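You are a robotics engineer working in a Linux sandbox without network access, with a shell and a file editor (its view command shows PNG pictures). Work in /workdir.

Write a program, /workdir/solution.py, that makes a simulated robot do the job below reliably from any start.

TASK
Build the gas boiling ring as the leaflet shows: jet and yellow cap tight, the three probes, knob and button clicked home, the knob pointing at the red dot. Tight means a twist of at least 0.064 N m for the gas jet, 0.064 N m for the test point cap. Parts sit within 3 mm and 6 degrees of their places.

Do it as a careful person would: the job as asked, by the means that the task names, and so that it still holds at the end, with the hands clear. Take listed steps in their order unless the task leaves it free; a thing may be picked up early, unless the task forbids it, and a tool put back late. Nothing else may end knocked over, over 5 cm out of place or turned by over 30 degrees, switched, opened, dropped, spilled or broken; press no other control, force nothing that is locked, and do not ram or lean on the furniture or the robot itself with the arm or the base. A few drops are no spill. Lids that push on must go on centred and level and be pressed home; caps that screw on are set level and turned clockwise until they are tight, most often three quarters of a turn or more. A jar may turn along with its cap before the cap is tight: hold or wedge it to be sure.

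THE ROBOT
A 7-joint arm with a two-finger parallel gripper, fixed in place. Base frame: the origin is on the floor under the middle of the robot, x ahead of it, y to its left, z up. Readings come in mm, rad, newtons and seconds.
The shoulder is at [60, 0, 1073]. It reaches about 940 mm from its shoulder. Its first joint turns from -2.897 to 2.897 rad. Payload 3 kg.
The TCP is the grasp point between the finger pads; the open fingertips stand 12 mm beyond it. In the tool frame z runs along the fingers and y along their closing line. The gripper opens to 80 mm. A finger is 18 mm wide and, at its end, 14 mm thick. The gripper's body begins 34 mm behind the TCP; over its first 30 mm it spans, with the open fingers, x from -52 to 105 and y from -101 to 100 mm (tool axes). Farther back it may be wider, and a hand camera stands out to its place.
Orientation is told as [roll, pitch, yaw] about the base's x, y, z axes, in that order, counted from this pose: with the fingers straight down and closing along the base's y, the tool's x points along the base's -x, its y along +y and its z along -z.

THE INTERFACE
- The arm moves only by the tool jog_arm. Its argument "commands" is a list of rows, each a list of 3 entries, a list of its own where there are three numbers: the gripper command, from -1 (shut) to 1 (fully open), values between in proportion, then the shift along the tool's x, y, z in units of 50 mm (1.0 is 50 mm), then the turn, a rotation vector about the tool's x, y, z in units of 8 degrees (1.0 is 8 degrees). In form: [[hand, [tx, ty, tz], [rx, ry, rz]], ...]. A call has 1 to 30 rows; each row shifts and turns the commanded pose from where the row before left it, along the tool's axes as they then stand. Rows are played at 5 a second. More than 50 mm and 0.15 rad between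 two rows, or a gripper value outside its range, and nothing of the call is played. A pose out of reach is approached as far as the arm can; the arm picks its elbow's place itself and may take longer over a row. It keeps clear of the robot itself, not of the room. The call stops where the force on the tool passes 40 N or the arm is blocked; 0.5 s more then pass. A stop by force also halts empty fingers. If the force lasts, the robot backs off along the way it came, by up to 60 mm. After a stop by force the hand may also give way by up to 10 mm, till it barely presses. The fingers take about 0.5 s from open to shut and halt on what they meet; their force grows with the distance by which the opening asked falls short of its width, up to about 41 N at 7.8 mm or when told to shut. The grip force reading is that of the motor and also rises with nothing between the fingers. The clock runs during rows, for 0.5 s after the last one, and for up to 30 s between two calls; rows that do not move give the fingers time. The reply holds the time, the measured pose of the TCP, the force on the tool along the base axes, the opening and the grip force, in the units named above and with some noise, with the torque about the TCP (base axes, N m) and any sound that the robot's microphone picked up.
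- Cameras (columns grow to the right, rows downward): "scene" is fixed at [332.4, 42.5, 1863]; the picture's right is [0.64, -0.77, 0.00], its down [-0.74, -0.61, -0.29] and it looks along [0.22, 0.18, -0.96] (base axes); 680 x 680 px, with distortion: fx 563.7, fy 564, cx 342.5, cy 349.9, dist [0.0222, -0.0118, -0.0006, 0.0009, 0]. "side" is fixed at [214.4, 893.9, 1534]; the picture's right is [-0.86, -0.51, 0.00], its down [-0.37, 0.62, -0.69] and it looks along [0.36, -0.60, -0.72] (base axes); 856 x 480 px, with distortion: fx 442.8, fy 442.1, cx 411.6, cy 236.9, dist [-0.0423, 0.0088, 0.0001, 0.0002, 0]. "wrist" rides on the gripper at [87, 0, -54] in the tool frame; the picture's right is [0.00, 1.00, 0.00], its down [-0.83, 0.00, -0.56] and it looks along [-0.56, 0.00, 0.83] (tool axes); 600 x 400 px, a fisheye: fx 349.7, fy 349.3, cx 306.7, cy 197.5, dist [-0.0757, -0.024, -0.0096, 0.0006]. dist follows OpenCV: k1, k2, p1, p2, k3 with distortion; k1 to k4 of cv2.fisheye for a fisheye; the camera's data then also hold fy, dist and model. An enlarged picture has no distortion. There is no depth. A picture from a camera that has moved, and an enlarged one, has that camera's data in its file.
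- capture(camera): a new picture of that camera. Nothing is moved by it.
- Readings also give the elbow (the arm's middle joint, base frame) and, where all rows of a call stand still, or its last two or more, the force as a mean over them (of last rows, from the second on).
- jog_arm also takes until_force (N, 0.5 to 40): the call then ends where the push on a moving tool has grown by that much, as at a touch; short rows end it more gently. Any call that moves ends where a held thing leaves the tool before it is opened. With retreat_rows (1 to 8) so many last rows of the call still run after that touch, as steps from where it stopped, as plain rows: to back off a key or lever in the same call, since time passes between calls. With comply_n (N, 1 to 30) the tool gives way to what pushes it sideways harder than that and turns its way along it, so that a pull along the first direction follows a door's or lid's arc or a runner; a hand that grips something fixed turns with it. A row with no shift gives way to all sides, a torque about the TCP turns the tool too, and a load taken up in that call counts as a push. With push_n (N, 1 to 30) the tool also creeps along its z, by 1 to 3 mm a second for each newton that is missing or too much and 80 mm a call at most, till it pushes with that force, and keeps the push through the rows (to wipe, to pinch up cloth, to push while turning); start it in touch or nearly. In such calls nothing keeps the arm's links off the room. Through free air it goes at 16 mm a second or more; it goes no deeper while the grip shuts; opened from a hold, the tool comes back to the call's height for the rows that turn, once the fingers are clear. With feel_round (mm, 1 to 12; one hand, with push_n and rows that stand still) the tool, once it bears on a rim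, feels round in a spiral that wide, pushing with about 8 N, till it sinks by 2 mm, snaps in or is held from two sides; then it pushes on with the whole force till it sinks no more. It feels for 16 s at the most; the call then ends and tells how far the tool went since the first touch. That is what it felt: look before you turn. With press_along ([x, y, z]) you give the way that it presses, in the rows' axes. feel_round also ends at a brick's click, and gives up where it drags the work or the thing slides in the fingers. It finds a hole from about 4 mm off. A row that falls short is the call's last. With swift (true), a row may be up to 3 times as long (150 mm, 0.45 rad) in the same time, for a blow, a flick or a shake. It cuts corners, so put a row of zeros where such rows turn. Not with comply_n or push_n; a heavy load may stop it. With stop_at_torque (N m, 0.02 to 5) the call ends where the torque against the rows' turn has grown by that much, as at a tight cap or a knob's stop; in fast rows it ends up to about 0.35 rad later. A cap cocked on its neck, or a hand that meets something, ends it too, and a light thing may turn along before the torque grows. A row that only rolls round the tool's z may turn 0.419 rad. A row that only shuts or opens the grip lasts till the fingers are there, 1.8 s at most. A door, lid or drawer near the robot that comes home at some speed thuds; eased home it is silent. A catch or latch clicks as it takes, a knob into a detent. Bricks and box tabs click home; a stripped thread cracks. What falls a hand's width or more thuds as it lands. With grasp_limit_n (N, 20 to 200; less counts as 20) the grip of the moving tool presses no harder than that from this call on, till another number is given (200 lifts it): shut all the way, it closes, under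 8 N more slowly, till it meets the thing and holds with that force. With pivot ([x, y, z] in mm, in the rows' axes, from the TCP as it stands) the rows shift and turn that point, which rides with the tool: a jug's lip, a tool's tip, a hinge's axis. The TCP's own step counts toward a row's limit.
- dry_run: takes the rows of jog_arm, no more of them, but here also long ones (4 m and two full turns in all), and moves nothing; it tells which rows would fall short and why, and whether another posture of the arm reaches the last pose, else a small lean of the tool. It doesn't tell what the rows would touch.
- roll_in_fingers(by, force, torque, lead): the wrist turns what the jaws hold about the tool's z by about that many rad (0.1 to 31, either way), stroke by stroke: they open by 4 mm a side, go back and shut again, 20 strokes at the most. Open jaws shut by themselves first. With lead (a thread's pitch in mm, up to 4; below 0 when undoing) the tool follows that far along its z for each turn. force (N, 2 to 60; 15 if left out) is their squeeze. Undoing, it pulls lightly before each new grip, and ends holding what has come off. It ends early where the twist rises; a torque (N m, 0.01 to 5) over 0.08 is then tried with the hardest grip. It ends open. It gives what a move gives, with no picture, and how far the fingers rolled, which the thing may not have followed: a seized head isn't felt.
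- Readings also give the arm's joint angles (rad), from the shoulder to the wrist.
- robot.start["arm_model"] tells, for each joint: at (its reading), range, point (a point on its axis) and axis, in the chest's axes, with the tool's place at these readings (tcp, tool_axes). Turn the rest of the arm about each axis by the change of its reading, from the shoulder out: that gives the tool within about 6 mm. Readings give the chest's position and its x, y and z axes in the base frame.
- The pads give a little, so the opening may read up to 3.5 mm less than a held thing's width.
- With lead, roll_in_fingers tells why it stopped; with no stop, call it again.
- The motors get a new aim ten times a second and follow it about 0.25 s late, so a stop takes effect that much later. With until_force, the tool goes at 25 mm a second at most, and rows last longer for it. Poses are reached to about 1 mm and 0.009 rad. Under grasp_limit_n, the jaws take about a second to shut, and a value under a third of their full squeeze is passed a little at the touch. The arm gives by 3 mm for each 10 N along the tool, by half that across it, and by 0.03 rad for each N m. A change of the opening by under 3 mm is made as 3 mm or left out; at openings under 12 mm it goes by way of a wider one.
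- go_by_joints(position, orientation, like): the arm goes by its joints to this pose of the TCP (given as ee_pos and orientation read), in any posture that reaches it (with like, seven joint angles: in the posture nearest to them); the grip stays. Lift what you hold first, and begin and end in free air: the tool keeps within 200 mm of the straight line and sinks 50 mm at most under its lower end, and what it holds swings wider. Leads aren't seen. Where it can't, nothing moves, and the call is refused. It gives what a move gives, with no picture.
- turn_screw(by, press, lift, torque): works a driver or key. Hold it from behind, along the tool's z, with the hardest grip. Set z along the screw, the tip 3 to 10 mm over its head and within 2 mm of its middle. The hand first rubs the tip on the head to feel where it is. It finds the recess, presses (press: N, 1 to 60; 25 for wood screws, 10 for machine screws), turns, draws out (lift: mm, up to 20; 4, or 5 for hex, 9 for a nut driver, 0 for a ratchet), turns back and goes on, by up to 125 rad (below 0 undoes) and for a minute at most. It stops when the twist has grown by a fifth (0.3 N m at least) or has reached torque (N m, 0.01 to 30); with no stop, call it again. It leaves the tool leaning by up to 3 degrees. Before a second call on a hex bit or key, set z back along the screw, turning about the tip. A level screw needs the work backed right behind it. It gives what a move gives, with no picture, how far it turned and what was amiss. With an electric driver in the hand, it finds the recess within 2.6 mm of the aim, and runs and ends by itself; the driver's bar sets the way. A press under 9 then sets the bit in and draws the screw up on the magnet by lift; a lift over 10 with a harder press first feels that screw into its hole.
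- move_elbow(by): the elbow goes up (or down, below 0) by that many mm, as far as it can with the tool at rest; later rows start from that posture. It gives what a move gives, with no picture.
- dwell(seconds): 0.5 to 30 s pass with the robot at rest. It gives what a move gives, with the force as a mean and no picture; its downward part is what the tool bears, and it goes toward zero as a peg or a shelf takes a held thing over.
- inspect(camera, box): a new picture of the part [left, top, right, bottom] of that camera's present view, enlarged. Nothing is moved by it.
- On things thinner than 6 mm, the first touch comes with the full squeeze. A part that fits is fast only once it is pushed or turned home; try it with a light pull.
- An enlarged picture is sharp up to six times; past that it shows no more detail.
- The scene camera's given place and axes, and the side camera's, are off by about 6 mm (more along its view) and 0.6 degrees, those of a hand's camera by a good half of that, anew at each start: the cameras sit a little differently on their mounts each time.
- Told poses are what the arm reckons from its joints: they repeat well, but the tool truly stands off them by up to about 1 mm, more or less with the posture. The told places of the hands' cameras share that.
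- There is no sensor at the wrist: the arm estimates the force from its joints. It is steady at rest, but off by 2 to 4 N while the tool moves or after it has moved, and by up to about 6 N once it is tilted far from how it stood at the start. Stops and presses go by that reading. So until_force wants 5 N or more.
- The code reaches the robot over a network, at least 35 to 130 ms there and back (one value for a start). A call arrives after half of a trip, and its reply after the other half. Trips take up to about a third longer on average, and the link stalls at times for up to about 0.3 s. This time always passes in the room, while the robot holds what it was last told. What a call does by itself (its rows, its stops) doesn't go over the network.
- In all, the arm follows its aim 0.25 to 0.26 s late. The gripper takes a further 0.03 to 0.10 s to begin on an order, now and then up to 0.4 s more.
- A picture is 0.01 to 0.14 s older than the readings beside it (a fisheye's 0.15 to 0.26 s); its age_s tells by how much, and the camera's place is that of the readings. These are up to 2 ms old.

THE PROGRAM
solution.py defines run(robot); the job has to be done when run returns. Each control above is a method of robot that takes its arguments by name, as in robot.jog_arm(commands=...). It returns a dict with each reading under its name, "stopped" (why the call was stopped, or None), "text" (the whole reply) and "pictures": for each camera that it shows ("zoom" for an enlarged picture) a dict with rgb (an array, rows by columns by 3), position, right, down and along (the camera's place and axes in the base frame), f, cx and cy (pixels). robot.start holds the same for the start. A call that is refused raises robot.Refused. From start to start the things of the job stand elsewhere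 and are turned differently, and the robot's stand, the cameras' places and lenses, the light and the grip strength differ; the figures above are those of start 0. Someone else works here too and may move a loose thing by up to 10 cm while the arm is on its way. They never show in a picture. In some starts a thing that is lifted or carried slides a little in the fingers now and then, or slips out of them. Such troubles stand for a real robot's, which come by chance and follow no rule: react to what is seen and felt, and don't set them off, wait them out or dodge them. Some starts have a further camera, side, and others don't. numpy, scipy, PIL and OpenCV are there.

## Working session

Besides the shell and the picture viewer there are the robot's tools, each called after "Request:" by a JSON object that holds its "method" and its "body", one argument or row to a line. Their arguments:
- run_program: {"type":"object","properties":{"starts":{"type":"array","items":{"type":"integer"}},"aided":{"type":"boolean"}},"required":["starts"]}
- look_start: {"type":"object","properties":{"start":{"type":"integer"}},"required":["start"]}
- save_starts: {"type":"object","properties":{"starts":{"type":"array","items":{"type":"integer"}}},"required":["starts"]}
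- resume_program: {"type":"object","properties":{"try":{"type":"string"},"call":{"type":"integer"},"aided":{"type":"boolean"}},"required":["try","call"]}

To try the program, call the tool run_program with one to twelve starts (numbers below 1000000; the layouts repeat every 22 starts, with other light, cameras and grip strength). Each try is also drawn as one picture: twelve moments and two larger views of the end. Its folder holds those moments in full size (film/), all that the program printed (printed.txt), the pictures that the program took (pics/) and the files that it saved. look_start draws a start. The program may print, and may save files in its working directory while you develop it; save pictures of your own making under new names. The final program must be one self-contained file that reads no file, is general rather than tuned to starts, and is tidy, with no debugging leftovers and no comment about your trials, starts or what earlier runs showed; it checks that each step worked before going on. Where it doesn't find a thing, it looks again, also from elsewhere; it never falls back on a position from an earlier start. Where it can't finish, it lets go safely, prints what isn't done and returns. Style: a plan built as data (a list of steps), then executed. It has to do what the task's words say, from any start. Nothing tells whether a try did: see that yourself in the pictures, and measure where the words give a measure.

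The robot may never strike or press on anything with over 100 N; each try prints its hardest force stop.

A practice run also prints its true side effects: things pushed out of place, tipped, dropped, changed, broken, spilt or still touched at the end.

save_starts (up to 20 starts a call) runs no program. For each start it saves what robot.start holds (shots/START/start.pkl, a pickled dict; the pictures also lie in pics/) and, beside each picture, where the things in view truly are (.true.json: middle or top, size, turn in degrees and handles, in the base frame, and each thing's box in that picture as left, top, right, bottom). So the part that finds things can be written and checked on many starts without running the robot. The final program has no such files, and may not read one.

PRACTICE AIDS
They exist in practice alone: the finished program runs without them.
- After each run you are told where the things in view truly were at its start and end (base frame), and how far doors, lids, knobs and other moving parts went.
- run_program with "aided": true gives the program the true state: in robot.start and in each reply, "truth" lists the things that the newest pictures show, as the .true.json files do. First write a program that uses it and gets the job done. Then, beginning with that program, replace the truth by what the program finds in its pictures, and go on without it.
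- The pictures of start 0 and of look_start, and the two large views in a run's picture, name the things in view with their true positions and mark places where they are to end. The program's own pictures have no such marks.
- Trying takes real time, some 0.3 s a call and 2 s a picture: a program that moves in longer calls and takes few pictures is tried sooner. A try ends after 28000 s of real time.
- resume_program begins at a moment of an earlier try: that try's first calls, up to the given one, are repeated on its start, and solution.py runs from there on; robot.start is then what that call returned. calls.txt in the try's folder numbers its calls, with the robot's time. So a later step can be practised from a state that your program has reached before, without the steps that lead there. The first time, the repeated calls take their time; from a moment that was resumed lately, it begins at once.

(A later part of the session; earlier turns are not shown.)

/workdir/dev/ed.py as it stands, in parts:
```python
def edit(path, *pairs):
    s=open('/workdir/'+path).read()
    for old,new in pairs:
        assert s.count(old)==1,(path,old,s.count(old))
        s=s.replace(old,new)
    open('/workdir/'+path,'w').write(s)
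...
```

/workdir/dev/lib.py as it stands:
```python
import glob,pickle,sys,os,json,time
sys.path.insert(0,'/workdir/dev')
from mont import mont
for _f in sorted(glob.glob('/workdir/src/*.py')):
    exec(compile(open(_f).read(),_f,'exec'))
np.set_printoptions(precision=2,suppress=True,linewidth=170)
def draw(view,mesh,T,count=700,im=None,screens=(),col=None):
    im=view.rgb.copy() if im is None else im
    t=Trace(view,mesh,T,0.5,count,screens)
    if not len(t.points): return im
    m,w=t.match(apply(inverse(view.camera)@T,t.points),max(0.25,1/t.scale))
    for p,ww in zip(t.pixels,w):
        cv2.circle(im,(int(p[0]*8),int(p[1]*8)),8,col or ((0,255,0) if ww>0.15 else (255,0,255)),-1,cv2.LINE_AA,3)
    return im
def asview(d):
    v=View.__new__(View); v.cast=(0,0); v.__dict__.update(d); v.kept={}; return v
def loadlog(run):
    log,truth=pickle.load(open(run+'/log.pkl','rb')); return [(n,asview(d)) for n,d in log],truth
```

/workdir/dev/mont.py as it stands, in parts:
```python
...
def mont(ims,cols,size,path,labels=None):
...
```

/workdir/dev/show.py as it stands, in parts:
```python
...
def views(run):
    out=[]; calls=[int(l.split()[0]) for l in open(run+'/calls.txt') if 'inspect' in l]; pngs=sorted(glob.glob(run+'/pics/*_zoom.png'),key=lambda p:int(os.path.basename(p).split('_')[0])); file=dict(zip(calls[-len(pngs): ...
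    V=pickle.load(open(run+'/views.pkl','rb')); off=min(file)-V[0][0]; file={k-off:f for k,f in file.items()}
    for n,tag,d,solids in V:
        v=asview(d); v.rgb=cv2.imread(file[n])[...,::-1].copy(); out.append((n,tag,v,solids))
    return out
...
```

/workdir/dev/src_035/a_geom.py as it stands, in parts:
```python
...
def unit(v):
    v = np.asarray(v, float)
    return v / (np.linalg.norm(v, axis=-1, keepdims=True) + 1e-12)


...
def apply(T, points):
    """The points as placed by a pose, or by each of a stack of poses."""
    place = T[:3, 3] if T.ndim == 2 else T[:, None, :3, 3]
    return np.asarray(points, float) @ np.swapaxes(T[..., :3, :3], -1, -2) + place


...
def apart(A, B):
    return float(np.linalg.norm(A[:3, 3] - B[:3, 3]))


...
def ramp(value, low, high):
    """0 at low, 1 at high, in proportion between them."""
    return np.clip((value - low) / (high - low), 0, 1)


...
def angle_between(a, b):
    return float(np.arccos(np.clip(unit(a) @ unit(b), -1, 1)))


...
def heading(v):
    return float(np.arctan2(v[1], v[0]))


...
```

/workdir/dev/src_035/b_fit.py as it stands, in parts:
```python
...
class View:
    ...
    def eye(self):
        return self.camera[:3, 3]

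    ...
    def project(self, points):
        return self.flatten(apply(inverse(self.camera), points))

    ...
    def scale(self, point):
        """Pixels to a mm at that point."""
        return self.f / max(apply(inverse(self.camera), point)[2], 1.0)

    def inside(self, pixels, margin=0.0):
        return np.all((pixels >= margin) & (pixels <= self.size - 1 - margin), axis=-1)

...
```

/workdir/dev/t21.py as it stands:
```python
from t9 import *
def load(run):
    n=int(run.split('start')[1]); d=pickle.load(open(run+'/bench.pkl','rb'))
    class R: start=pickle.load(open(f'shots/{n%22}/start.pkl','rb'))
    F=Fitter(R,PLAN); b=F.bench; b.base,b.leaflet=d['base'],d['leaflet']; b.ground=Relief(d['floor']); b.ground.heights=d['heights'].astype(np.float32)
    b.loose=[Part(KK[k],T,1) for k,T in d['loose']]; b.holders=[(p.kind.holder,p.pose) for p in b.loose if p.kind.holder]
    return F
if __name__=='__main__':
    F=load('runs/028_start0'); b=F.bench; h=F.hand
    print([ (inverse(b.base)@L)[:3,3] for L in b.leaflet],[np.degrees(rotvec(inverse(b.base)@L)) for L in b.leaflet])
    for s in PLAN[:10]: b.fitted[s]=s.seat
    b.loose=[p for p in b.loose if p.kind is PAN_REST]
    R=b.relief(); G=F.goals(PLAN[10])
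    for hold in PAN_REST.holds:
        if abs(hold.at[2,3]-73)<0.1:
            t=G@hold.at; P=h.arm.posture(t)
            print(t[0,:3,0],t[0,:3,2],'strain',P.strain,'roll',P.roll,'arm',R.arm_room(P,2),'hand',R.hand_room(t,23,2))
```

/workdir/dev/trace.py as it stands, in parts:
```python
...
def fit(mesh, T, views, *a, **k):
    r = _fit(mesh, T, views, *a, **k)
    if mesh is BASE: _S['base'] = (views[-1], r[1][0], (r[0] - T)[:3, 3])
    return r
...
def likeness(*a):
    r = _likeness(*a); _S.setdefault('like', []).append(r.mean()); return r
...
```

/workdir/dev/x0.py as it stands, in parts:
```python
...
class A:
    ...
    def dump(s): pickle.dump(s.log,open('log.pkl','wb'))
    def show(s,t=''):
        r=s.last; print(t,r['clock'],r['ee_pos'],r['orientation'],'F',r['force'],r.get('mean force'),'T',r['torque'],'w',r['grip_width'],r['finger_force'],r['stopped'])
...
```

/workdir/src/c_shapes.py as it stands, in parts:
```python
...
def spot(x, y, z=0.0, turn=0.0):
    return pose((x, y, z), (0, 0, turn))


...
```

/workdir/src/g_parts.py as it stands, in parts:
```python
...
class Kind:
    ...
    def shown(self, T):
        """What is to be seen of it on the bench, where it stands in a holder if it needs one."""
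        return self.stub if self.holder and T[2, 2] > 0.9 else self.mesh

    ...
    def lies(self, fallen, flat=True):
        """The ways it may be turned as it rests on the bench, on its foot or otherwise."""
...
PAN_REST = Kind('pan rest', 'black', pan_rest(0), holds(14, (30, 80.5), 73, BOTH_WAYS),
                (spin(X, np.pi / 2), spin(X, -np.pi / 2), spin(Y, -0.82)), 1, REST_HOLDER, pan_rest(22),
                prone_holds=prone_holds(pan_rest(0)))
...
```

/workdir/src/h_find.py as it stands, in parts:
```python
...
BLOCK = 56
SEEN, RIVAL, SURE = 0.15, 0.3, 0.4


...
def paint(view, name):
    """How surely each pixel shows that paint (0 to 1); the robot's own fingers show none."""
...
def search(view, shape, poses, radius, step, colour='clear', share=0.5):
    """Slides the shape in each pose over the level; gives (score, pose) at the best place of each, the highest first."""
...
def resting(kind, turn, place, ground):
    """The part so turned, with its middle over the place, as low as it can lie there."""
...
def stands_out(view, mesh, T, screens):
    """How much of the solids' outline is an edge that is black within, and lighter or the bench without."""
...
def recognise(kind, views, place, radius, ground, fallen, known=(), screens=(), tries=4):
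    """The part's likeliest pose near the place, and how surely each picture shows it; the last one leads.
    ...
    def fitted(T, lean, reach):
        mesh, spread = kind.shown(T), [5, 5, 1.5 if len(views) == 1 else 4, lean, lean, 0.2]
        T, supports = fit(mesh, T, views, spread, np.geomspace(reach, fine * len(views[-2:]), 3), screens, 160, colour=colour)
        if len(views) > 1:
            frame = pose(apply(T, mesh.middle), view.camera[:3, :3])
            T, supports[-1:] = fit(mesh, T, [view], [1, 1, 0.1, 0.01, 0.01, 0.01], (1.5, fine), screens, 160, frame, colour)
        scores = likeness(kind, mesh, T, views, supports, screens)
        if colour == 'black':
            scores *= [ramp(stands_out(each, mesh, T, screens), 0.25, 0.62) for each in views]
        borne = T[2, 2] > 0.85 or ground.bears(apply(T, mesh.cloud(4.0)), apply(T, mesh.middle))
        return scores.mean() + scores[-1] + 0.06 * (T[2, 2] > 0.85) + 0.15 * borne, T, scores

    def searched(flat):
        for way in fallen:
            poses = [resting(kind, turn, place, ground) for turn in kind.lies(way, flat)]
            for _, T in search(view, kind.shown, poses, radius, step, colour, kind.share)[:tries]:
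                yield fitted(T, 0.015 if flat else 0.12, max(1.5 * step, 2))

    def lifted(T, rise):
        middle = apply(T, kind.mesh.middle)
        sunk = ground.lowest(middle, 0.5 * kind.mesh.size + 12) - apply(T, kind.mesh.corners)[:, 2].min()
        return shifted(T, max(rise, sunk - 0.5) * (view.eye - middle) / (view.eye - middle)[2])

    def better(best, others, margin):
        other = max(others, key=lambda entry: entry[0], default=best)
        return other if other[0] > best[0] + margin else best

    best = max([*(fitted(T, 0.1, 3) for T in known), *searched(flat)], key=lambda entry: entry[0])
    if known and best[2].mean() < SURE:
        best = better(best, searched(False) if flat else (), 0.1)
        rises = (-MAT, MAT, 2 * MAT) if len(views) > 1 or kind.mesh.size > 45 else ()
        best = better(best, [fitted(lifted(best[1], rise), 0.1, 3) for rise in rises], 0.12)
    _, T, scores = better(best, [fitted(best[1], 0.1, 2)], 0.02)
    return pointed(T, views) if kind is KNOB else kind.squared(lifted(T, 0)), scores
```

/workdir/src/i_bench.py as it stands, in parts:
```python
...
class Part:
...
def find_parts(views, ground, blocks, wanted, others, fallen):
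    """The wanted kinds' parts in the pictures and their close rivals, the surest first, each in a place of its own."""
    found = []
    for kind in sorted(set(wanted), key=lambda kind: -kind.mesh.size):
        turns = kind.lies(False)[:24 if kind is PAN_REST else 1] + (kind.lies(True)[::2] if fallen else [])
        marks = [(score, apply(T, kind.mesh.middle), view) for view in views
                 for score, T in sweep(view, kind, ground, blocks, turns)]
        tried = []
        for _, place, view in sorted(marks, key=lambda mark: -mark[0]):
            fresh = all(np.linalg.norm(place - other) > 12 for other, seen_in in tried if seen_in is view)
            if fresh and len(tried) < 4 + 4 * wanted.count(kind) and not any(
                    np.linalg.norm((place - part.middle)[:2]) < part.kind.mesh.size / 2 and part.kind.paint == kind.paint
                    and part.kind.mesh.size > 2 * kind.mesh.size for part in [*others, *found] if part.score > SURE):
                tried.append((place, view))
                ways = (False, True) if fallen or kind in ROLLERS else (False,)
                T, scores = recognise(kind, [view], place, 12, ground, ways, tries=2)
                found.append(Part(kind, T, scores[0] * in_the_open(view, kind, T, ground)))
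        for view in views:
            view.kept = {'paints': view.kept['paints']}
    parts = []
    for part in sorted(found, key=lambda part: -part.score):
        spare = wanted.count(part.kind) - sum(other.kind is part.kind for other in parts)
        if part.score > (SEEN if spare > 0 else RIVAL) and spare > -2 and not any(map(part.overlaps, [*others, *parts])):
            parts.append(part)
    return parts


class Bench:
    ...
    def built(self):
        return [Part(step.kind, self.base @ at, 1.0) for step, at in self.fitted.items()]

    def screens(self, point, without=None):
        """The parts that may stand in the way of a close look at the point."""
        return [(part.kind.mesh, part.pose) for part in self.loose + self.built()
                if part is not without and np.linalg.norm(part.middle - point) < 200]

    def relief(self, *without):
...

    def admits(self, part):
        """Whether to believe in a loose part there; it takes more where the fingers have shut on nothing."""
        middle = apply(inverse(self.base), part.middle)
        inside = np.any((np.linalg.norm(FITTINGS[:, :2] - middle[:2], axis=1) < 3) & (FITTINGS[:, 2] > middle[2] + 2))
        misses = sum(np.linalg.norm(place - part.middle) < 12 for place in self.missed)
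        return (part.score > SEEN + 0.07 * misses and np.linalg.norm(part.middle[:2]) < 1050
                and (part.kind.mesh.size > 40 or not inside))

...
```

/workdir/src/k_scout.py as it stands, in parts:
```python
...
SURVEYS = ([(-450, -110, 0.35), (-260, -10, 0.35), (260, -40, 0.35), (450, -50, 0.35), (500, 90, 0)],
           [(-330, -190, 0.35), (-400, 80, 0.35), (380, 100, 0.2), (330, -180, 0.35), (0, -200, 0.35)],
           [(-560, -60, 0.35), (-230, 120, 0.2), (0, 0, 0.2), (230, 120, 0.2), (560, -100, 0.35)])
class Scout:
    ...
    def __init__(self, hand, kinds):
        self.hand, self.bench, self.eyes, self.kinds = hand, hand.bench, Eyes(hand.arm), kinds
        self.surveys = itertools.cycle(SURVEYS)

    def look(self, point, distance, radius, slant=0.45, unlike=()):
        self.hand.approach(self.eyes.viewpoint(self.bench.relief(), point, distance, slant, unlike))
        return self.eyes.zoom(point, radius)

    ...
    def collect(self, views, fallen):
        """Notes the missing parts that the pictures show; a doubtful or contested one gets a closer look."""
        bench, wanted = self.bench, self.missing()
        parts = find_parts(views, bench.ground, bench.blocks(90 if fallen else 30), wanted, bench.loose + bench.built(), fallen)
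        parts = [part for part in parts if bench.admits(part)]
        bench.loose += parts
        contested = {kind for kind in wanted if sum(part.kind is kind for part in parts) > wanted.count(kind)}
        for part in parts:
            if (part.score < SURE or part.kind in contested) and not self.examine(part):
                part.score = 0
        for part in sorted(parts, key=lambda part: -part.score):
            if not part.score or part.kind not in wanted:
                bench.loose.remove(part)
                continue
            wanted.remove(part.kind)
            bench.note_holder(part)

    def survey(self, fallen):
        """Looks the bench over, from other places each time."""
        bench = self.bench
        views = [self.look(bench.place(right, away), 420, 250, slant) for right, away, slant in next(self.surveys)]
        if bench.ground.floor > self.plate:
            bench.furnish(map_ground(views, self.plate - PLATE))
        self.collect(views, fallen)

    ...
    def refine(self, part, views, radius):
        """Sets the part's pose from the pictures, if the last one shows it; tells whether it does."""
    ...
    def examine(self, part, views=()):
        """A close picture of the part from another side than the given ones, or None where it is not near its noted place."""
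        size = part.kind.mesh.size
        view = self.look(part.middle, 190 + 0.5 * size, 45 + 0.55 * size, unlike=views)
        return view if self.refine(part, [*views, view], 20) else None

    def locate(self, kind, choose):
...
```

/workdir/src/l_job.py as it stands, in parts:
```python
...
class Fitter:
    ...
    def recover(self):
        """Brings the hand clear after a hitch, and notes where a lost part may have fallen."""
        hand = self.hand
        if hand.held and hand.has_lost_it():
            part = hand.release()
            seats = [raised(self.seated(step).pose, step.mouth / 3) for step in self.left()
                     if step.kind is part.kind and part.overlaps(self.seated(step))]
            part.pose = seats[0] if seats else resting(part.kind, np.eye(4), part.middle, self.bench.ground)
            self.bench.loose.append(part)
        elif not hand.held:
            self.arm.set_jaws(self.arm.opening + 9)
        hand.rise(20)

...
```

View /workdir/v/a.png

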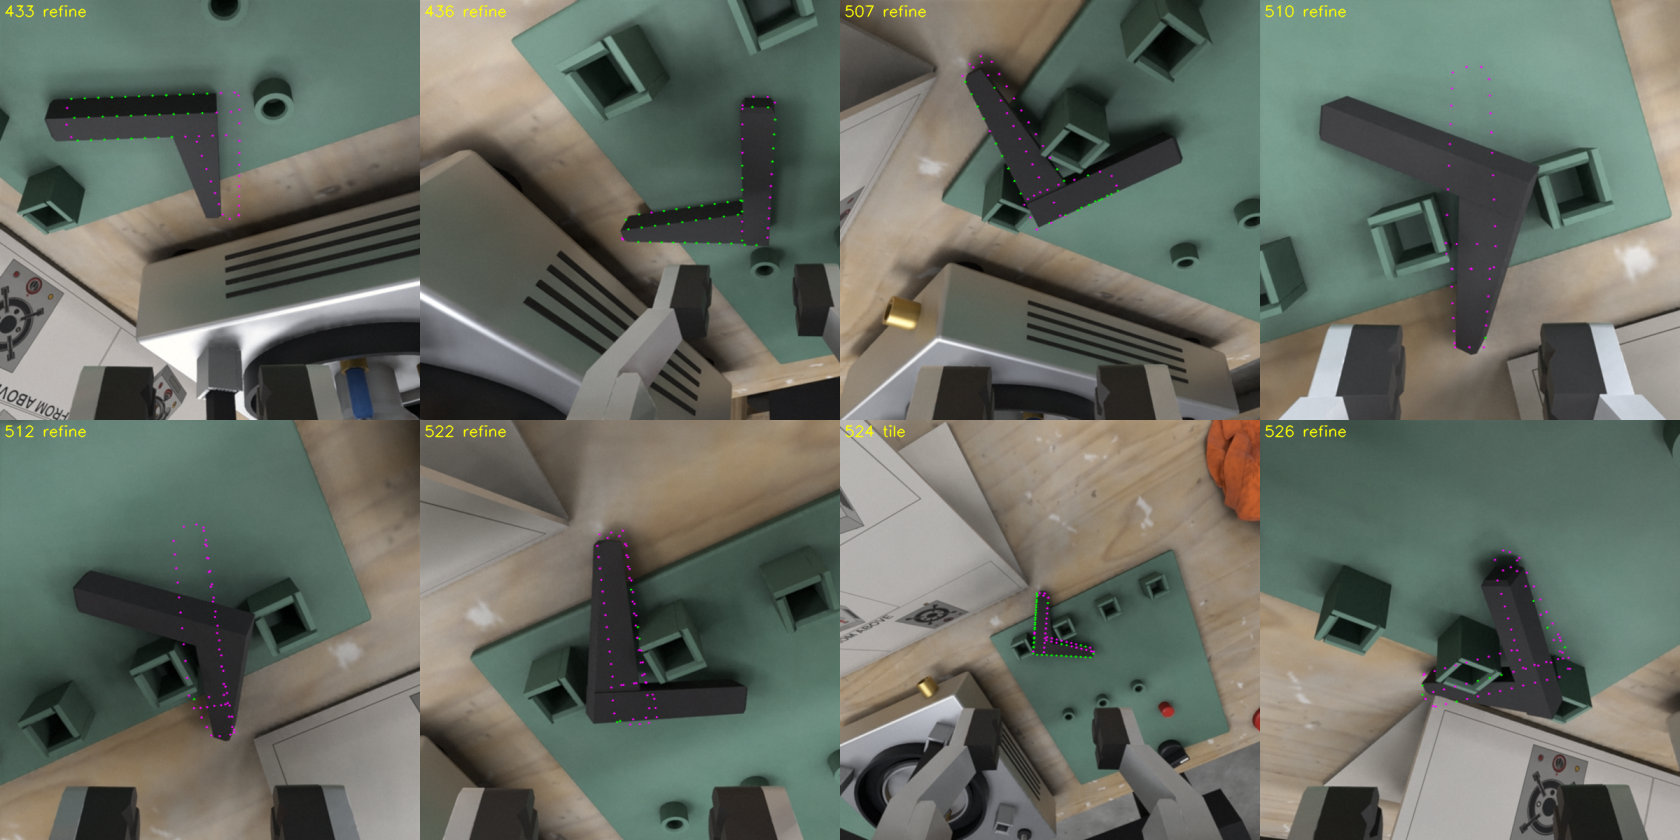

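```bash
cd /workdir/ && cat src/b_fit.py && sed -n 1,222p src/a_geom.py | grep -n "def \|class " && cat dev/t9.py | head -30; cat src/c_shapes.py
```

```text
# ---------------------------------------------------------------- pictures and edge fitting

VIVID = ('red', 'yellow', 'brass', 'copper', 'blue', 'white')


class View:
    """An undistorted picture with the camera's told pose, and the colour cast of its light."""

    def __init__(self, picture, mount=None, cast=(0, 0), tool=None, opening=None):
        self.rgb = np.ascontiguousarray(picture['rgb'])
        self.f, self.middle = picture['f'], np.array([picture['cx'], picture['cy']])
        axes = np.array([picture['right'], picture['down'], picture['along']], float).T
        self.told = pose(picture['position'], Rotation.from_matrix(axes).as_matrix())
        self.camera = self.told if mount is None else self.told @ mount
        self.cast, self.tool, self.opening = cast, tool, opening
        self.size = np.array(self.rgb.shape[1::-1])
        self.kept = {}

    @property
    def eye(self):
        return self.camera[:3, 3]

    def flatten(self, points):
        return points[..., :2] / np.maximum(points[..., 2:], 1e-3) * self.f + self.middle

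    def project(self, points):
        return self.flatten(apply(inverse(self.camera), points))

    def rays(self, pixels):
        flat = (np.asarray(pixels, float) - self.middle) / self.f
        return unit(np.concatenate([flat, np.ones_like(flat[..., :1])], axis=-1)) @ self.camera[:3, :3].T

    def on_plane(self, pixels, height):
        rays = self.rays(pixels)
        return self.eye + rays * (height - self.eye[2]) / np.minimum(rays[..., 2:], -1e-3)

    def scale(self, point):
        """Pixels to a mm at that point."""
        return self.f / max(apply(inverse(self.camera), point)[2], 1.0)

    def inside(self, pixels, margin=0.0):
        return np.all((pixels >= margin) & (pixels <= self.size - 1 - margin), axis=-1)

    def cover(self, mesh, T, margin=3):
        """The pixels that the solids cover, and so many more round them."""
        mask = np.zeros(self.rgb.shape[:2], np.uint8)
        for triangle in np.rint(self.project(apply(T, mesh.corners))).clip(-9999, 9999).astype(np.int32)[mesh.triangles]:
            cv2.fillConvexPoly(mask, triangle, 1)
        return cv2.dilate(mask, np.ones((2 * margin + 1, 2 * margin + 1), np.uint8)) > 0

    def smooth(self, sigma, colour=None):
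        """The picture blurred, with a like contrast in dark and light parts; a vivid paint is a layer of its own."""
        sigma = round(2 ** (round(2 * np.log2(sigma)) / 2), 2)
        key = sigma, colour if colour in VIVID else None
        if key not in self.kept and key[1]:
            self.kept[key] = np.dstack([self.smooth(sigma), 70 * cv2.GaussianBlur(paint(self, colour), (0, 0), sigma)])
        elif key not in self.kept:
            self.kept[key] = 20 * np.sqrt(cv2.GaussianBlur(self.rgb.astype(np.float32), (0, 0), sigma) + 8)

    def grain(self, sigma, colour):
        """Where the picture has edges and which way they face, as vectors at twice their angle."""
        key = 'grain', round(2 * np.log2(max(sigma, 0.7))), colour if colour in VIVID else None
        if key not in self.kept:
            sigma = 2 ** (key[1] / 2)
            tones = self.smooth(max(0.5 * sigma, 0.7), colour)
            dx, dy = (cv2.Sobel(tones, -1, *order) * max(0.5 * sigma, 1.2) / 3 for order in ((1, 0), (0, 1)))
            power = dot(dx, dx) + dot(dy, dy)
            facing = np.dstack([dot(dx, dx) - dot(dy, dy), 2 * dot(dx, dy)]) / (power + 250)[..., None]
            self.kept[key] = cv2.GaussianBlur(facing, (0, 0), sigma)

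    def sample(self, pixels, sigma=1.0, colour=None):
        grid = pixels.astype(np.float32).reshape(len(pixels), -1, 2)
        out = cv2.remap(self.smooth(sigma, colour), grid, None, cv2.INTER_LINEAR, borderMode=cv2.BORDER_REPLICATE)
        return out.reshape(*pixels.shape[:-1], -1)


class Trace:
    """A mesh's visible edges in one view, each with the picture's edges that cross its normal."""

    def __init__(self, view, mesh, T, reach, count, screens=(), colour=None):
        self.view, self.colour = view, colour
        eye = apply(inverse(T), view.eye)
        corners = view.project(apply(T, mesh.corners))
        low, high = np.clip(corners.min(0), 0, view.size), np.clip(corners.max(0), 0, view.size)
        focus = view.eye + view.rays((low + high) / 2) * np.linalg.norm(eye - mesh.corners.mean(0))
        self.scale = view.scale(focus)
        spacing = max(5 * np.linalg.norm(high - low) / count, 2.0) / self.scale
        edges, share, rim = mesh.outline(eye, spacing)
        points, tangents = mesh.along(edges, share)
        world = apply(T, points)
        pixels = view.project(world)
        keep = view.inside(pixels, 4) & (apply(inverse(view.camera), world)[:, 2] > 10)
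        for screen, S in screens:
            keep[keep] = ~screen.hides(apply(inverse(S), view.eye), apply(inverse(S), world[keep]))
        self.shown = keep.mean() if len(keep) else 0.0
        self.edges, self.share, self.rim = edges[keep], share[keep], rim[keep]
        self.points, self.pixels = points[keep], pixels[keep]
        way = unit(view.project(apply(T, self.points + 0.1 * tangents[keep])) - self.pixels)
        self.normals = way[:, ::-1] * [1, -1]
        self._search(way, reach * self.scale)

    def _search(self, way, reach):
        step = max(reach / 14, 0.7)
        half = int(max(reach / step, 4)) + 2
        if not len(way):
            self.offsets = self.strength = np.zeros((0, 2 * half - 3))
            return
        across = np.arange(-half, half + 1) * step
        sigma = max(0.9 * step, 1.0)
        grid = (self.pixels[:, None, None] + across[None, :, None, None] * self.normals[:, None, None]
                + np.array([-2.0, 0, 2.0])[None, None, :, None] * sigma * way[:, None, None])
        tones = self.view.sample(grid, sigma, self.colour)
        slope = np.linalg.norm((tones[:, 2:] - tones[:, :-2]).mean(axis=2), axis=-1) / (2 * step)
        drift = np.linalg.norm(tones[:, 2:-2, 2] - tones[:, 2:-2, 0], axis=-1) / (4 * sigma)
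        a, b, c = slope[:, :-2], slope[:, 1:-1], slope[:, 2:]
        contrast = np.maximum(b - 1.2 * drift, 0) * np.hypot(sigma, 1.2) * 1.45
        peak = (b > a) & (b >= c) & (contrast > 3.5)
        self.offsets = across[2:-2] + step * 0.5 * (a - c) / np.minimum(a - 2 * b + c, -1e-6)
        self.strength = np.where(peak, contrast / (contrast + 12), 0)

    def match(self, seen, tolerance):
        """The misses (mm) of the points, given in camera axes, and the weight of each."""
        moved = self.slide(seen)
        miss = moved[:, None] - self.offsets / self.scale
        worth = self.strength / (1 + (miss / tolerance) ** 2)
        best = np.argmax(worth, axis=1)[:, None]
        miss = np.take_along_axis(miss, best, 1)[:, 0]
        return miss, np.take_along_axis(self.strength, best, 1)[:, 0] / (1 + (miss / tolerance) ** 2) ** 2

    def support(self, seen, tolerance):
        """How well the picture's edges bear out the points (0 to 1)."""
        weights = self.match(seen, max(tolerance, 1 / self.scale))[1]
        return float(weights.sum() / (len(weights) + 5))

    def slide(self, seen):
        return np.sum((self.view.flatten(seen) - self.pixels) * self.normals, axis=1) / self.scale


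def adjust(traces, seen, values, spread, reach, centre=0.0, rounds=5):
    """Robust least squares: seen(values) gives each trace's points in its camera's axes."""
    values, spread = np.array(values, float), np.array(spread, float)
    nudges = np.diag(np.minimum(spread * 1e-2, 1e-3))
    now = seen(values)
    moved = np.concatenate([t.slide(p) for t, p in zip(traces, now)])
    slopes = np.array([(np.concatenate([t.slide(p) for t, p in zip(traces, seen(values + d))]) - moved) / d.sum()
                       for d in nudges]).T
    for tolerance in reach * np.geomspace(0.7, 0.25, rounds):
        pairs = [t.match(p, max(tolerance, 0.6 / t.scale)) for t, p in zip(traces, now)]
        miss, weight = (np.concatenate(part) for part in zip(*pairs))
        weight = weight / (reach * 0.8) ** 2
        normal = slopes.T @ (slopes * weight[:, None]) + np.diag(spread ** -2)
        values -= np.linalg.solve(normal, slopes.T @ (miss * weight) + (values - centre) / spread ** 2)
        now = seen(values)
    return values
17:def unit(v):
22:def pose(place=(0, 0, 0), turn=(0, 0, 0)):
31:def spin(axis, angle):
35:def inverse(T):
39:def apply(T, points):
45:def shifted(T, by):
49:def raised(T, by):
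53:def apart(A, B):
57:def dot(a, b):
61:def ramp(value, low, high):
66:def circle(count):
70:def rotvec(T):
74:def angle_between(a, b):
78:def wrapped(angle, period=2 * np.pi):
82:def heading(v):
86:def level(angle):
90:def swing(a, b):
100:def lathe(profile, sides=32, at=None):
118:def peg(radius, low, high, bevel=0.0, sides=32, at=None):
123:def prism(outline, low, high, at=None, top=None):
132:def oblong(xs, ys):
136:def block(xs, ys, zs, at=None):
140:class Mesh:
143:    def __init__(self, *solids):
165:    def skin(self, spacing):
175:    def core(self, count):
181:    def cloud(self, spacing):
188:    def hides(self, eye, points):
205:    def outline(self, eye, spacing):
220:    def along(self, edges, share):
# offline planning over all layouts, from the truth files
from lib import *
KK={k.name:k for k in list(globals().values()) if isinstance(k,Kind)}
def make(n,rng):
    class R: start=pickle.load(open(f'shots/{n}/start.pkl','rb'))
    F=Fitter(R,PLAN); b=F.bench
    T=json.load(open(sorted(glob.glob(f'shots/{n}/pics/*scene*.true.json'))[0])); T=T if isinstance(T,list) else T['things']
    for f in glob.glob(f'shots/{n}/pics/*.true.json'):
        U=json.load(open(f)); U=U if isinstance(U,list) else U['things']
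        T+=[u for u in U if not any(t['name']==u['name'] and np.linalg.norm(np.subtract(t['centre'],u['centre']))<9 for t in T)]
    t=[t for t in T if t['name']=='gas boiling ring'][0]
    b.base=spot(*t['centre'][:2],810.6,np.radians(t['yaw']))@spot(0,15)
    v=View(R.start['pictures']['scene'])
    front = pose(b.place(0, 143), heading(b.place(1, 0) - b.place(0, 0)) * Z)
    L,s=find_leaflet(v,front); b.leaflet=[L] if s>0.25 else [front@spot(0,70)]
    b.furnish(map_ground([v],740))
    for t in T:
        k=KK.get(t['name'])
        if not k: continue
        R_=spin(Z,np.radians(t['yaw']))
        if t['tilt']>60: R_=R_@ON_SIDE
        P=resting(k,R_,np.array(t['centre']),b.ground)
        if k.holder: P[2,3]=748; b.holders.append((k.holder,P))
        b.loose.append(Part(k,P,1))
    return F
if __name__=='__main__':
  for n in map(int,sys.argv[1:]):
    rng=np.random.default_rng(n); F=make(n,rng); b,h=F.bench,F.hand; out=[]; t0=time.time()
    for step in PLAN:
        parts=[p for p in b.loose if p.kind is step.kind]


# ---------------------------------------------------------------- the shapes of the hand and the things

def spot(x, y, z=0.0, turn=0.0):
    return pose((x, y, z), (0, 0, turn))


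def finger(at):
    pad = [(-8.8, -5.5), (8.8, -5.5), (8.8, 9.7), (5.4, 11.7), (-5.4, 11.7), (-8.8, 9.7)]
    flat = at @ spin(X, np.pi / 2)
    return [prism(pad, -9.4, 0, flat), prism(pad, -14.4, -9.4, flat),
            prism(oblong((-10.7, 10.7), (20.5, 25.6)), -27.5, -5.9, at, oblong((-9, 9), (8.2, 16))),
            block((-10.7, 10.7), (12, 26), (-36, -27.5), at)]


@functools.cache
def fingers(gap):
    return Mesh(*finger(spot(0, gap / 2)), *finger(spot(0, -gap / 2, 0, np.pi)))


PALM = Mesh(prism(oblong((-31, 31), (-104, 102)), -98, -34, top=oblong((-18, 18), (-101, 100))),
            block((-53, -29), (-18, 18), (-92, -42)),
            block((-15, 15), (-15, 15), (-30, 0), pose((87, 0, -54), -0.59 * Y)),
            prism(oblong((30, 55), (-6, 6)), -108, -68, top=oblong((80, 105), (-6, 6))),
            block((-40, 40), (-96, 100), (-148, -100)), peg(47, -200, -98, sides=12)).cloud(9.0)
FINGERTIPS = Mesh(block((-9, 9), (-14, 14), (-6, 12))).cloud(2.0)
PALM_FACE = Mesh(block((-53, 18), (-101, 100), (-36, -34)))
JOINT = 62 * np.array([[np.cos(a) * np.sin(b), np.sin(a) * np.sin(b), -np.cos(b)]
                       for a in circle(8) for b in (0.3, 0.9, 1.5)])

BENCH_HEIGHT, PLATE, MAT, CLOTH, CLOTH_CORE = 740.0, 70.7, 8.0, 90.0, 38.0
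PROBE_SEATS = {'left': (-44, 0), 'front': (0, -44), 'right': (44, 0)}
CORNERS = [spot(*112 * level(a)[:2], 0, a) for a in np.pi / 4 + circle(4)]
TEST_POINT, SPINDLE, STEM, RED_DOT = (-80, -137), (0, -137), (80, -137), (0, -101)

BASE = Mesh(
    block((-119, 119), (-167.1, 119), (-60, -1.8)),
    lathe([(54.9, 0), (60, 0), (60, 4), (57.6, 7.9), (54.9, 7.9)], 48),
    peg(15, 0, 12.1, 1.2), peg(3.85, 12.1, 20.8, 0.9, 16),
    *[lathe([(5, 0), (8.5, 0), (8.5, 12), (6.4, 12), (5, 10.6)], 24, spot(*at)) for at in PROBE_SEATS.values()],
    *[lathe([(10.5, 0), (16, 0), (16, 25.9), (12.3, 25.9), (10.5, 23.9)], 4, pose(at[:3, 3])) for at in CORNERS],
    peg(3.85, -1, 0.3, 0, 24, spot(*RED_DOT)),
    peg(12.05, 0, 8.45, 1.2, 32, spot(*SPINDLE)), peg(3.95, 8.45, 17.8, 0, 16, spot(*SPINDLE)),
    peg(9, 0, 4.8, 0, 6, spot(*TEST_POINT, 0, np.pi / 6)), peg(3.87, 4.8, 13.75, 0.9, 16, spot(*TEST_POINT)),
    peg(10.9, 0, 3.8, 0, 32, spot(*STEM)), peg(4, 3.8, 11.65, 0, 16, spot(*STEM)))
FITTINGS = np.vstack([BASE.cloud(3.0), [(*at, 12) for at in PROBE_SEATS.values()]])
PLATE_TOP = Mesh(block((-120, 120), (-168, 120), (-2, 0)), block((60, 90), (120, 140), (-40, -20)))
LEAFLET = Mesh(block((-211, 211), (0, 2), (0, 299), spin(X, -0.54)))
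PROBE_HOLDER = Mesh(peg(9, 0, 11.5, sides=12))
REST_HOLDER = Mesh(block((-12, 12), (-12, 12), (0, 22)))
```

```bash
cd /workdir/ && cat > dev/t31.py <<'EOF'
# propped pan rest of run 041 start 21: true pose from several views
from t21 import *
import show
run='runs/041_start21'; F=load(run); b=F.bench
V=[(n,tag,v,s) for n,tag,v,s in show.views(run) if n>=507 and n<1250 and tag=='refine']
V=[e for e in V if e[2].inside(e[2].project(np.array([682,-31,765.])),100) and e[2].scale(np.array([682,-31,765.]))>2]
pickle.dump([(n,{k:x for k,x in v.__dict__.items() if k!='kept'},s) for n,tag,v,s in V],open('/tmp/prop.pkl','wb'))
print([(n,round(v.scale(np.array([682,-31,765.])),1)) for n,t,v,s in V])
k=PAN_REST; place=np.array([682,-31,760.]); screens=list(b.holders)
for n,tag,v,s in V[:6]:
    t0=time.time()
    poses=[resting(k,turn,place,b.ground) for turn in k.lies(True,False)]
    found=search(v,k.shown,poses,20,1.45,'black',k.share); t1=time.time()
    out=[]
    for i,(sc,T) in enumerate(found[:40]):
        T,sup=fit(k.mesh,T,[v],[5,5,5,0.2,0.2,0.2],(6,4,2.5,1.5,0.8),screens,160,colour='black')
        l=likeness(k,k.mesh,T,[v],sup,screens)[0]*ramp(stands_out(v,k.mesh,T,screens),0.25,0.62)
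        out.append((l,i,sc,T))
    out.sort(key=lambda e:-e[0])
    print(n,f'{t1-t0:.1f}s {time.time()-t1:.1f}s')
    for l,i,sc,T in out[:3]: print('   ',f'{l:.2f} rank {i} {sc:.3f}/{found[0][0]:.3f}',apply(T,k.mesh.middle),T[:3,2],T[:3,0])
EOF
cd /workdir && python dev/t31.py
```

```text
[(507, np.float64(3.1)), (510, np.float64(3.9)), (512, np.float64(3.0)), (522, np.float64(3.1)), (526, np.float64(2.9)), (591, np.float64(2.9)), (638, np.float64(2.9)), (676, np.float64(2.9)), (717, np.float64(2.9)), (792, np.float64(2.9)), (838, np.float64(2.9)), (954, np.float64(2.9)), (995, np.float64(2.9)), (1037, np.float64(2.9)), (1116, np.float64(2.9)), (1155, np.float64(2.9)), (1201, np.float64(2.9)), (1241, np.float64(2.9))]
507 3.8s 1.5s
    0.52 rank 31 0.259/0.390 [680.12 -28.14 752.83] [0.64 0.71 0.3 ] [-0.75  0.5   0.43]
    0.50 rank 10 0.310/0.390 [678.99 -26.06 750.9 ] [0.64 0.71 0.3 ] [-0.75  0.5   0.43]
    0.49 rank 3 0.334/0.390 [680.64 -28.9  753.7 ] [0.64 0.7  0.31] [-0.75  0.5   0.43]
510 3.9s 1.5s
    0.29 rank 3 0.226/0.231 [681.57 -29.84 755.94] [0.61 0.7  0.37] [-0.79  0.47  0.39]
    0.19 rank 4 0.221/0.231 [676.37 -32.35 777.02] [0.65 0.75 0.09] [-0.59  0.58 -0.56]
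    0.17 rank 39 0.181/0.231 [679.59 -30.38 758.69] [-0.74  0.49  0.46] [0.64 0.73 0.23]
512 3.8s 1.5s
    0.42 rank 24 0.213/0.311 [682.16 -31.07 750.7 ] [0.63 0.73 0.28] [-0.77  0.51  0.4 ]
    0.33 rank 0 0.311/0.311 [681.83 -29.08 755.77] [0.59 0.72 0.36] [-0.8   0.46  0.37]
    0.14 rank 17 0.221/0.311 [675.98 -28.16 757.95] [-0.73  0.45  0.51] [0.63 0.73 0.26]
522 3.4s 1.5s
    0.50 rank 14 0.250/0.331 [679.61 -28.58 752.25] [0.64 0.71 0.29] [-0.75  0.5   0.43]
    0.50 rank 24 0.240/0.331 [680.01 -28.8  752.68] [0.64 0.71 0.29] [-0.75  0.5   0.43]
    0.19 rank 10 0.254/0.331 [691.42 -38.02 766.68] [0.55 0.83 0.14] [-0.79  0.56 -0.23]
526 3.3s 1.4s
    0.24 rank 9 0.284/0.470 [674.69 -35.2  764.34] [0.67 0.74 0.06] [-0.7   0.6   0.37]
    0.11 rank 5 0.311/0.470 [679.13 -30.55 755.34] [0.54 0.68 0.49] [-0.84  0.4   0.36]
    0.04 rank 28 0.229/0.470 [689.8  -24.25 774.96] [-0.23  0.97  0.04] [ 0.81  0.21 -0.55]
591 3.2s 1.5s
    0.24 rank 4 0.263/0.310 [680.2  -28.17 757.05] [0.49 0.75 0.44] [-0.87  0.37  0.33]
    0.15 rank 14 0.247/0.310 [665.68 -33.17 762.79] [0.73 0.67 0.13] [-0.64  0.62  0.45]
    0.08 rank 5 0.261/0.310 [675.73 -27.08 755.86] [-0.76  0.43  0.48] [0.6  0.75 0.28]
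```

```bash
cd /workdir && cp -r src dev/src_041 && cat > /tmp/e.py <<'EOF'
import sys; sys.path.insert(0,'dev')
from ed import *
edit('src/h_find.py',
("""        mesh, spread = kind.shown(T), [5, 5, 1.5 if len(views) == 1 else 4, lean, lean, 0.2]
        T, supports = fit(mesh, T, views, spread, np.geomspace(reach, fine * len(views[-2:]), 3), screens, 160, colour=colour)
""", """        mesh, spread = kind.shown(T), [5, 5, 4 if len(views) > 1 or lean >= PROPPED else 1.5, lean, lean, 0.2]
        reaches = np.geomspace(reach, fine * len(views[-2:]), 5 if lean >= PROPPED else 3)
        T, supports = fit(mesh, T, views, spread, reaches, screens, 160, colour=colour)
"""),
("""    def searched(flat):
        for way in fallen:
            poses = [resting(kind, turn, place, ground) for turn in kind.lies(way, flat)]
            for _, T in search(view, kind.shown, poses, radius, step, colour, kind.share)[:tries]:
                yield fitted(T, 0.015 if flat else 0.12, max(1.5 * step, 2))
""", """    def searched(lean, count, reach):
        for way in fallen:
            poses = [resting(kind, turn, place, ground) for turn in kind.lies(way, lean < 0.1)]
            for _, T in search(view, kind.shown, poses, radius, step, colour, kind.share)[:count]:
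                yield fitted(T, lean, max(1.5 * step, reach))
"""),
("*searched(flat)], key", "*searched(0.015 if flat else 0.12, tries, 2)], key"),
("""        best = better(best, searched(False) if flat else (), 0.1)
""", """        best = better(best, searched(PROPPED, (8 if kind.order == 1 else 2) * tries, max(kind.mesh.size / 19, 2)), 0.1)
"""),
("SEEN, RIVAL, SURE = 0.15, 0.3, 0.4\n", "FAINT, SEEN, RIVAL, SURE = 0.08, 0.15, 0.3, 0.4\nPROPPED = 0.2\n"))
edit('src/i_bench.py',
("""        if part.score > (SEEN if spare > 0 else RIVAL) and spare > -2 and not any(map(part.overlaps, [*others, *parts])):
""", """        least = RIVAL if spare <= 0 else FAINT if fallen else SEEN
        if part.score > least and spare > -2 and not any(map(part.overlaps, [*others, *parts])):
"""),
("""        \"\"\"The parts that may stand in the way of a close look at the point.\"\"\"
        return [(part.kind.mesh, part.pose) for part in self.loose + self.built()
                if part is not without and np.linalg.norm(part.middle - point) < 200]
""", """        \"\"\"The parts and holders that may stand in the way of a close look at the point.\"\"\"
        holders = [(mesh, T) for mesh, T in self.holders if without and 20 < apart(T, without.pose) < 150]
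        return holders + [(part.kind.mesh, part.pose) for part in self.loose + self.built()
                          if part is not without and np.linalg.norm(part.middle - point) < 200]
"""),
("    def admits(self, part):", "    def admits(self, part, least=SEEN):"),
("part.score > SEEN + 0.07 * misses", "part.score > least + 0.07 * misses"))
edit('src/k_scout.py',
("        self.surveys = itertools.cycle(SURVEYS)\n", "        self.surveys, self.fruitless = iter(6 * SURVEYS), []\n"),
("if bench.admits(part)]", "if bench.admits(part, FAINT)]"),
("in next(self.surveys)]", "in next(self.surveys, [])]"),
("""        view = self.look(part.middle, 190 + 0.5 * size, 45 + 0.55 * size, unlike=views)
        return view if self.refine(part, [*views, view], 20) else None
""", """        view = self.look(part.middle, 190 + 0.5 * size, 45 + 0.55 * size, unlike=[*views, *self.fruitless])
        if self.refine(part, [*views, view], 20 if part.score else 20 + size / 4):
            return view
        view.kept.clear()
        self.fruitless = [view, *self.fruitless[:2]]
        return None
"""))
edit('src/l_job.py',
("""            part.pose = seats[0] if seats else resting(part.kind, np.eye(4), part.middle, self.bench.ground)
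            self.bench.loose.append(part)
""", """            guess = seats[0] if seats else resting(part.kind, np.eye(4), part.middle, self.bench.ground)
            self.bench.loose.append(Part(part.kind, guess))
"""))
EOF
python /tmp/e.py && cat > dev/t32.py <<'EOF'
from t21 import *
run='runs/041_start21'; F=load(run); b=F.bench; k=PAN_REST
print(k.mesh.size)
V=[(n,asview(d),s) for n,d,s in pickle.load(open('/tmp/prop.pkl','rb'))]
b.loose=[]
for n,v,s in V[:7]:
    t0=time.time()
    p=Part(k,s[0][1],0.2); rad=20
    if n==507: p=Part(k,resting(k,np.eye(4),np.array([660,0,750.]),b.ground)); rad=20+k.mesh.size/4
    T,sc=recognise(k,[v],p.middle,rad,b.ground,(False,True),[p.pose],b.screens(p.middle,p))
    print(n,f'{time.time()-t0:.1f}s',sc,apply(T,k.mesh.middle),T[:3,2],T[:3,0])
EOF
python dev/t32.py
```

```text
80.9
507 7.9s [0.47] [657.39 -17.08 774.41] [0.45 0.89 0.07] [ 0.63 -0.37  0.68]
510 7.4s [0.15] [667.23  -8.8  777.56] [-0.25  0.03  0.97] [0.65 0.75 0.14]
512 7.2s [0.38] [681.48 -30.35 751.76] [0.63 0.73 0.28] [-0.76  0.5   0.41]
522 7.2s [0.17] [677.24 -25.84 751.5 ] [0.56 0.81 0.18] [-0.81  0.5   0.31]
526 7.4s [0.19] [675.81 -34.01 764.98] [0.67 0.74 0.02] [-0.69  0.62  0.36]
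591 6.9s [0.21] [679.56 -28.87 756.3 ] [0.48 0.76 0.44] [-0.87  0.36  0.33]
638 6.5s [0.18] [675.26 -34.92 765.38] [0.67 0.74 0.02] [-0.7   0.62  0.37]
```

```bash
cd /workdir && cat >> dev/t32.py <<'EOF'
    ims=globals().setdefault('ims',[]); im=draw(v,k.mesh,T,160,screens=b.screens(p.middle,p))
    for m,H in b.screens(p.middle,p): im=draw(v,m,H,40,im,col=(255,255,0))
    ims.append(im)
ims.append(np.dstack([(paint(v,'black')*255).astype(np.uint8)]*3))
mont(ims,4,420,'v/a.png',[str(e[0]) for e in V[:7]]+['black'])
EOF
python dev/t32.py >/dev/null
```

```text
(no output)
```

View /workdir/v/a.png

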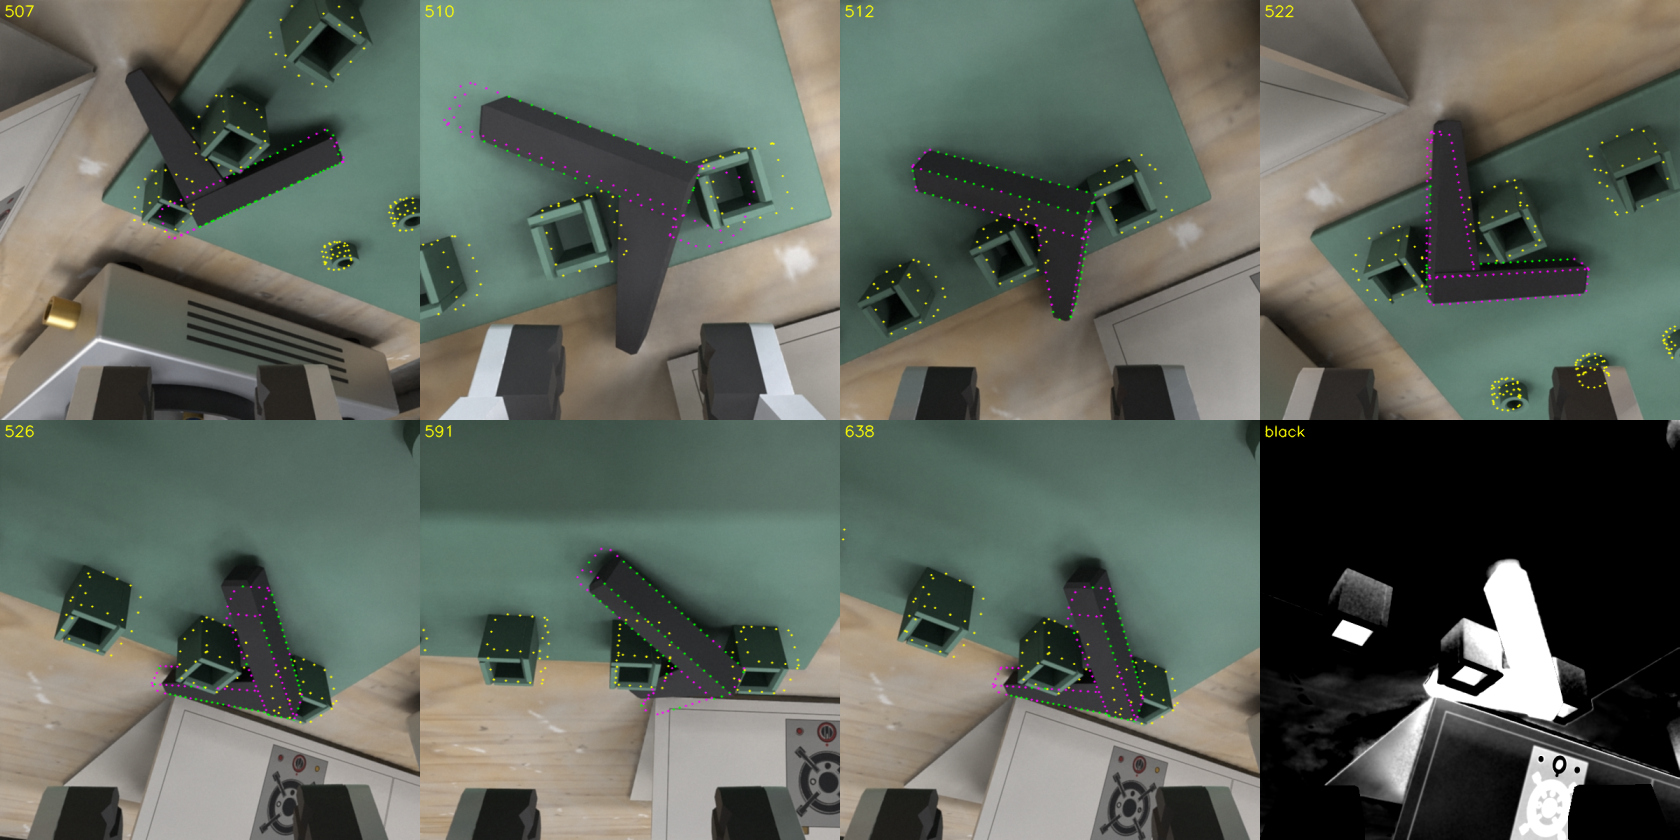

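```bash
cd /workdir && cat > dev/t33.py <<'EOF'
from t21 import *
run='runs/041_start21'; F=load(run); b=F.bench; k=PAN_REST
V=[(n,asview(d),s) for n,d,s in pickle.load(open('/tmp/prop.pkl','rb'))]
zt,xt=unit(np.array([.64,.71,.3])),unit(np.array([-.75,.5,.43]))
screens=[(m,spot(*T[:3,3],heading(T[:,0]))) for m,T in b.holders if np.linalg.norm(T[:2,3]-(680,-30))<130]
rng=np.random.default_rng(0)
def err(T): return np.degrees(max(angle_between(T[:3,2],zt),angle_between(T[:3,0],xt)))
cands={}
for n,v,s in V[:6]+V[9:10]+V[12:13]:
    place=np.array([680,-28,760.])+rng.uniform(-10,10,3)
    poses=[resting(k,turn,place,b.ground) for turn in k.lies(True,False)]
    cands[n]=(v,search(v,k.shown,poses,30,2.2,'black',k.share))
    print(n,'ranks of near ones',[(i,round(err(T))) for i,(sc,T) in enumerate(cands[n][1]) if err(T)<22][:6])
def rate(v,T,sup): return likeness(k,k.mesh,T,[v],sup,screens)[0]*ramp(stands_out(v,k.mesh,T,screens),0.25,0.62)
for spread,reaches,again in (([5,5,4,.2,.2,.2],np.geomspace(4.3,.6,5),0),([5,5,5,.2,.2,.2],np.geomspace(7,.6,5),0),([9,9,9,.3,.3,.3],np.geomspace(7,.6,5),0),([9,9,9,.3,.3,.3],np.geomspace(10,.6,6),0),([9,9,9,.3,.3,.3],np.geomspace(7,.6,5),1),([20,20,20,.5,.5,.5],np.geomspace(7,.6,5),1)):
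    line=[]
    for n,(v,found) in cands.items():
        out=[]
        for sc,T in found[:32]:
            T,sup=fit(k.mesh,T,[v],spread,reaches,screens,160,colour='black'); out.append((rate(v,T,sup),T))
        out.sort(key=lambda e:-e[0])
        for l,T in out[:6*again]:
            T,sup=fit(k.mesh,T,[v],spread,reaches,screens,160,colour='black'); out.append((rate(v,T,sup),T))
        out.sort(key=lambda e:-e[0])
        line.append(f'{out[0][0]:.2f}/{err(out[0][1]):3.0f}/{sum(err(T)<8 for l,T in out)}')
    print(spread,round(reaches[0]),again,' '.join(line),flush=True)
EOF
python dev/t33.py
```

```text
507 ranks of near ones [(2, 14), (12, 20), (18, 21), (23, 21), (41, 18), (59, 18)]
510 ranks of near ones [(0, 13), (2, 18), (3, 21), (12, 20), (23, 18), (28, 14)]
512 ranks of near ones [(0, 13), (1, 18), (10, 18), (19, 18), (23, 20), (29, 21)]
522 ranks of near ones [(1, 21), (10, 18), (11, 21), (13, 14), (17, 20), (84, 13)]
526 ranks of near ones [(3, 13), (7, 18), (8, 21), (17, 21), (27, 20), (28, 18)]
591 ranks of near ones [(3, 13), (23, 18), (29, 21), (30, 18), (46, 20), (58, 21)]
792 ranks of near ones [(5, 13), (15, 18), (19, 21), (21, 21), (40, 18), (42, 20)]
995 ranks of near ones [(12, 13), (15, 21), (24, 18), (39, 21), (47, 20), (48, 18)]
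[5, 5, 4, 0.2, 0.2, 0.2] 4 0 0.47/  1/2 0.18/ 61/0 0.35/  3/1 0.47/  0/1 0.20/ 16/0 0.23/ 14/0 0.18/ 16/0 0.18/ 15/0
[5, 5, 5, 0.2, 0.2, 0.2] 7 0 0.48/  0/3 0.45/  2/1 0.32/  2/2 0.47/  0/2 0.20/ 16/0 0.22/ 13/0 0.18/ 16/0 0.18/ 15/0
[9, 9, 9, 0.3, 0.3, 0.3] 7 0 0.50/  1/3 0.33/  4/2 0.45/  2/3 0.47/  0/2 0.45/  2/1 0.23/ 11/0 0.24/ 15/0 0.18/ 15/0
[9, 9, 9, 0.3, 0.3, 0.3] 10 0 0.50/  2/4 0.21/ 61/0 0.45/  2/4 0.48/  1/5 0.42/  3/1 0.19/ 12/0 0.23/ 15/0 0.18/ 15/0
[9, 9, 9, 0.3, 0.3, 0.3] 7 1 0.50/  1/6 0.33/  4/4 0.45/  2/7 0.48/  1/5 0.45/  2/2 0.29/  8/0 0.25/ 15/0 0.37/  3/2
[20, 20, 20, 0.5, 0.5, 0.5] 7 1 0.52/  2/10 0.39/ 64/2 0.46/  2/8 0.48/  1/12 0.45/  2/3 0.41/  4/1 0.25/ 12/0 0.43/  3/1
```

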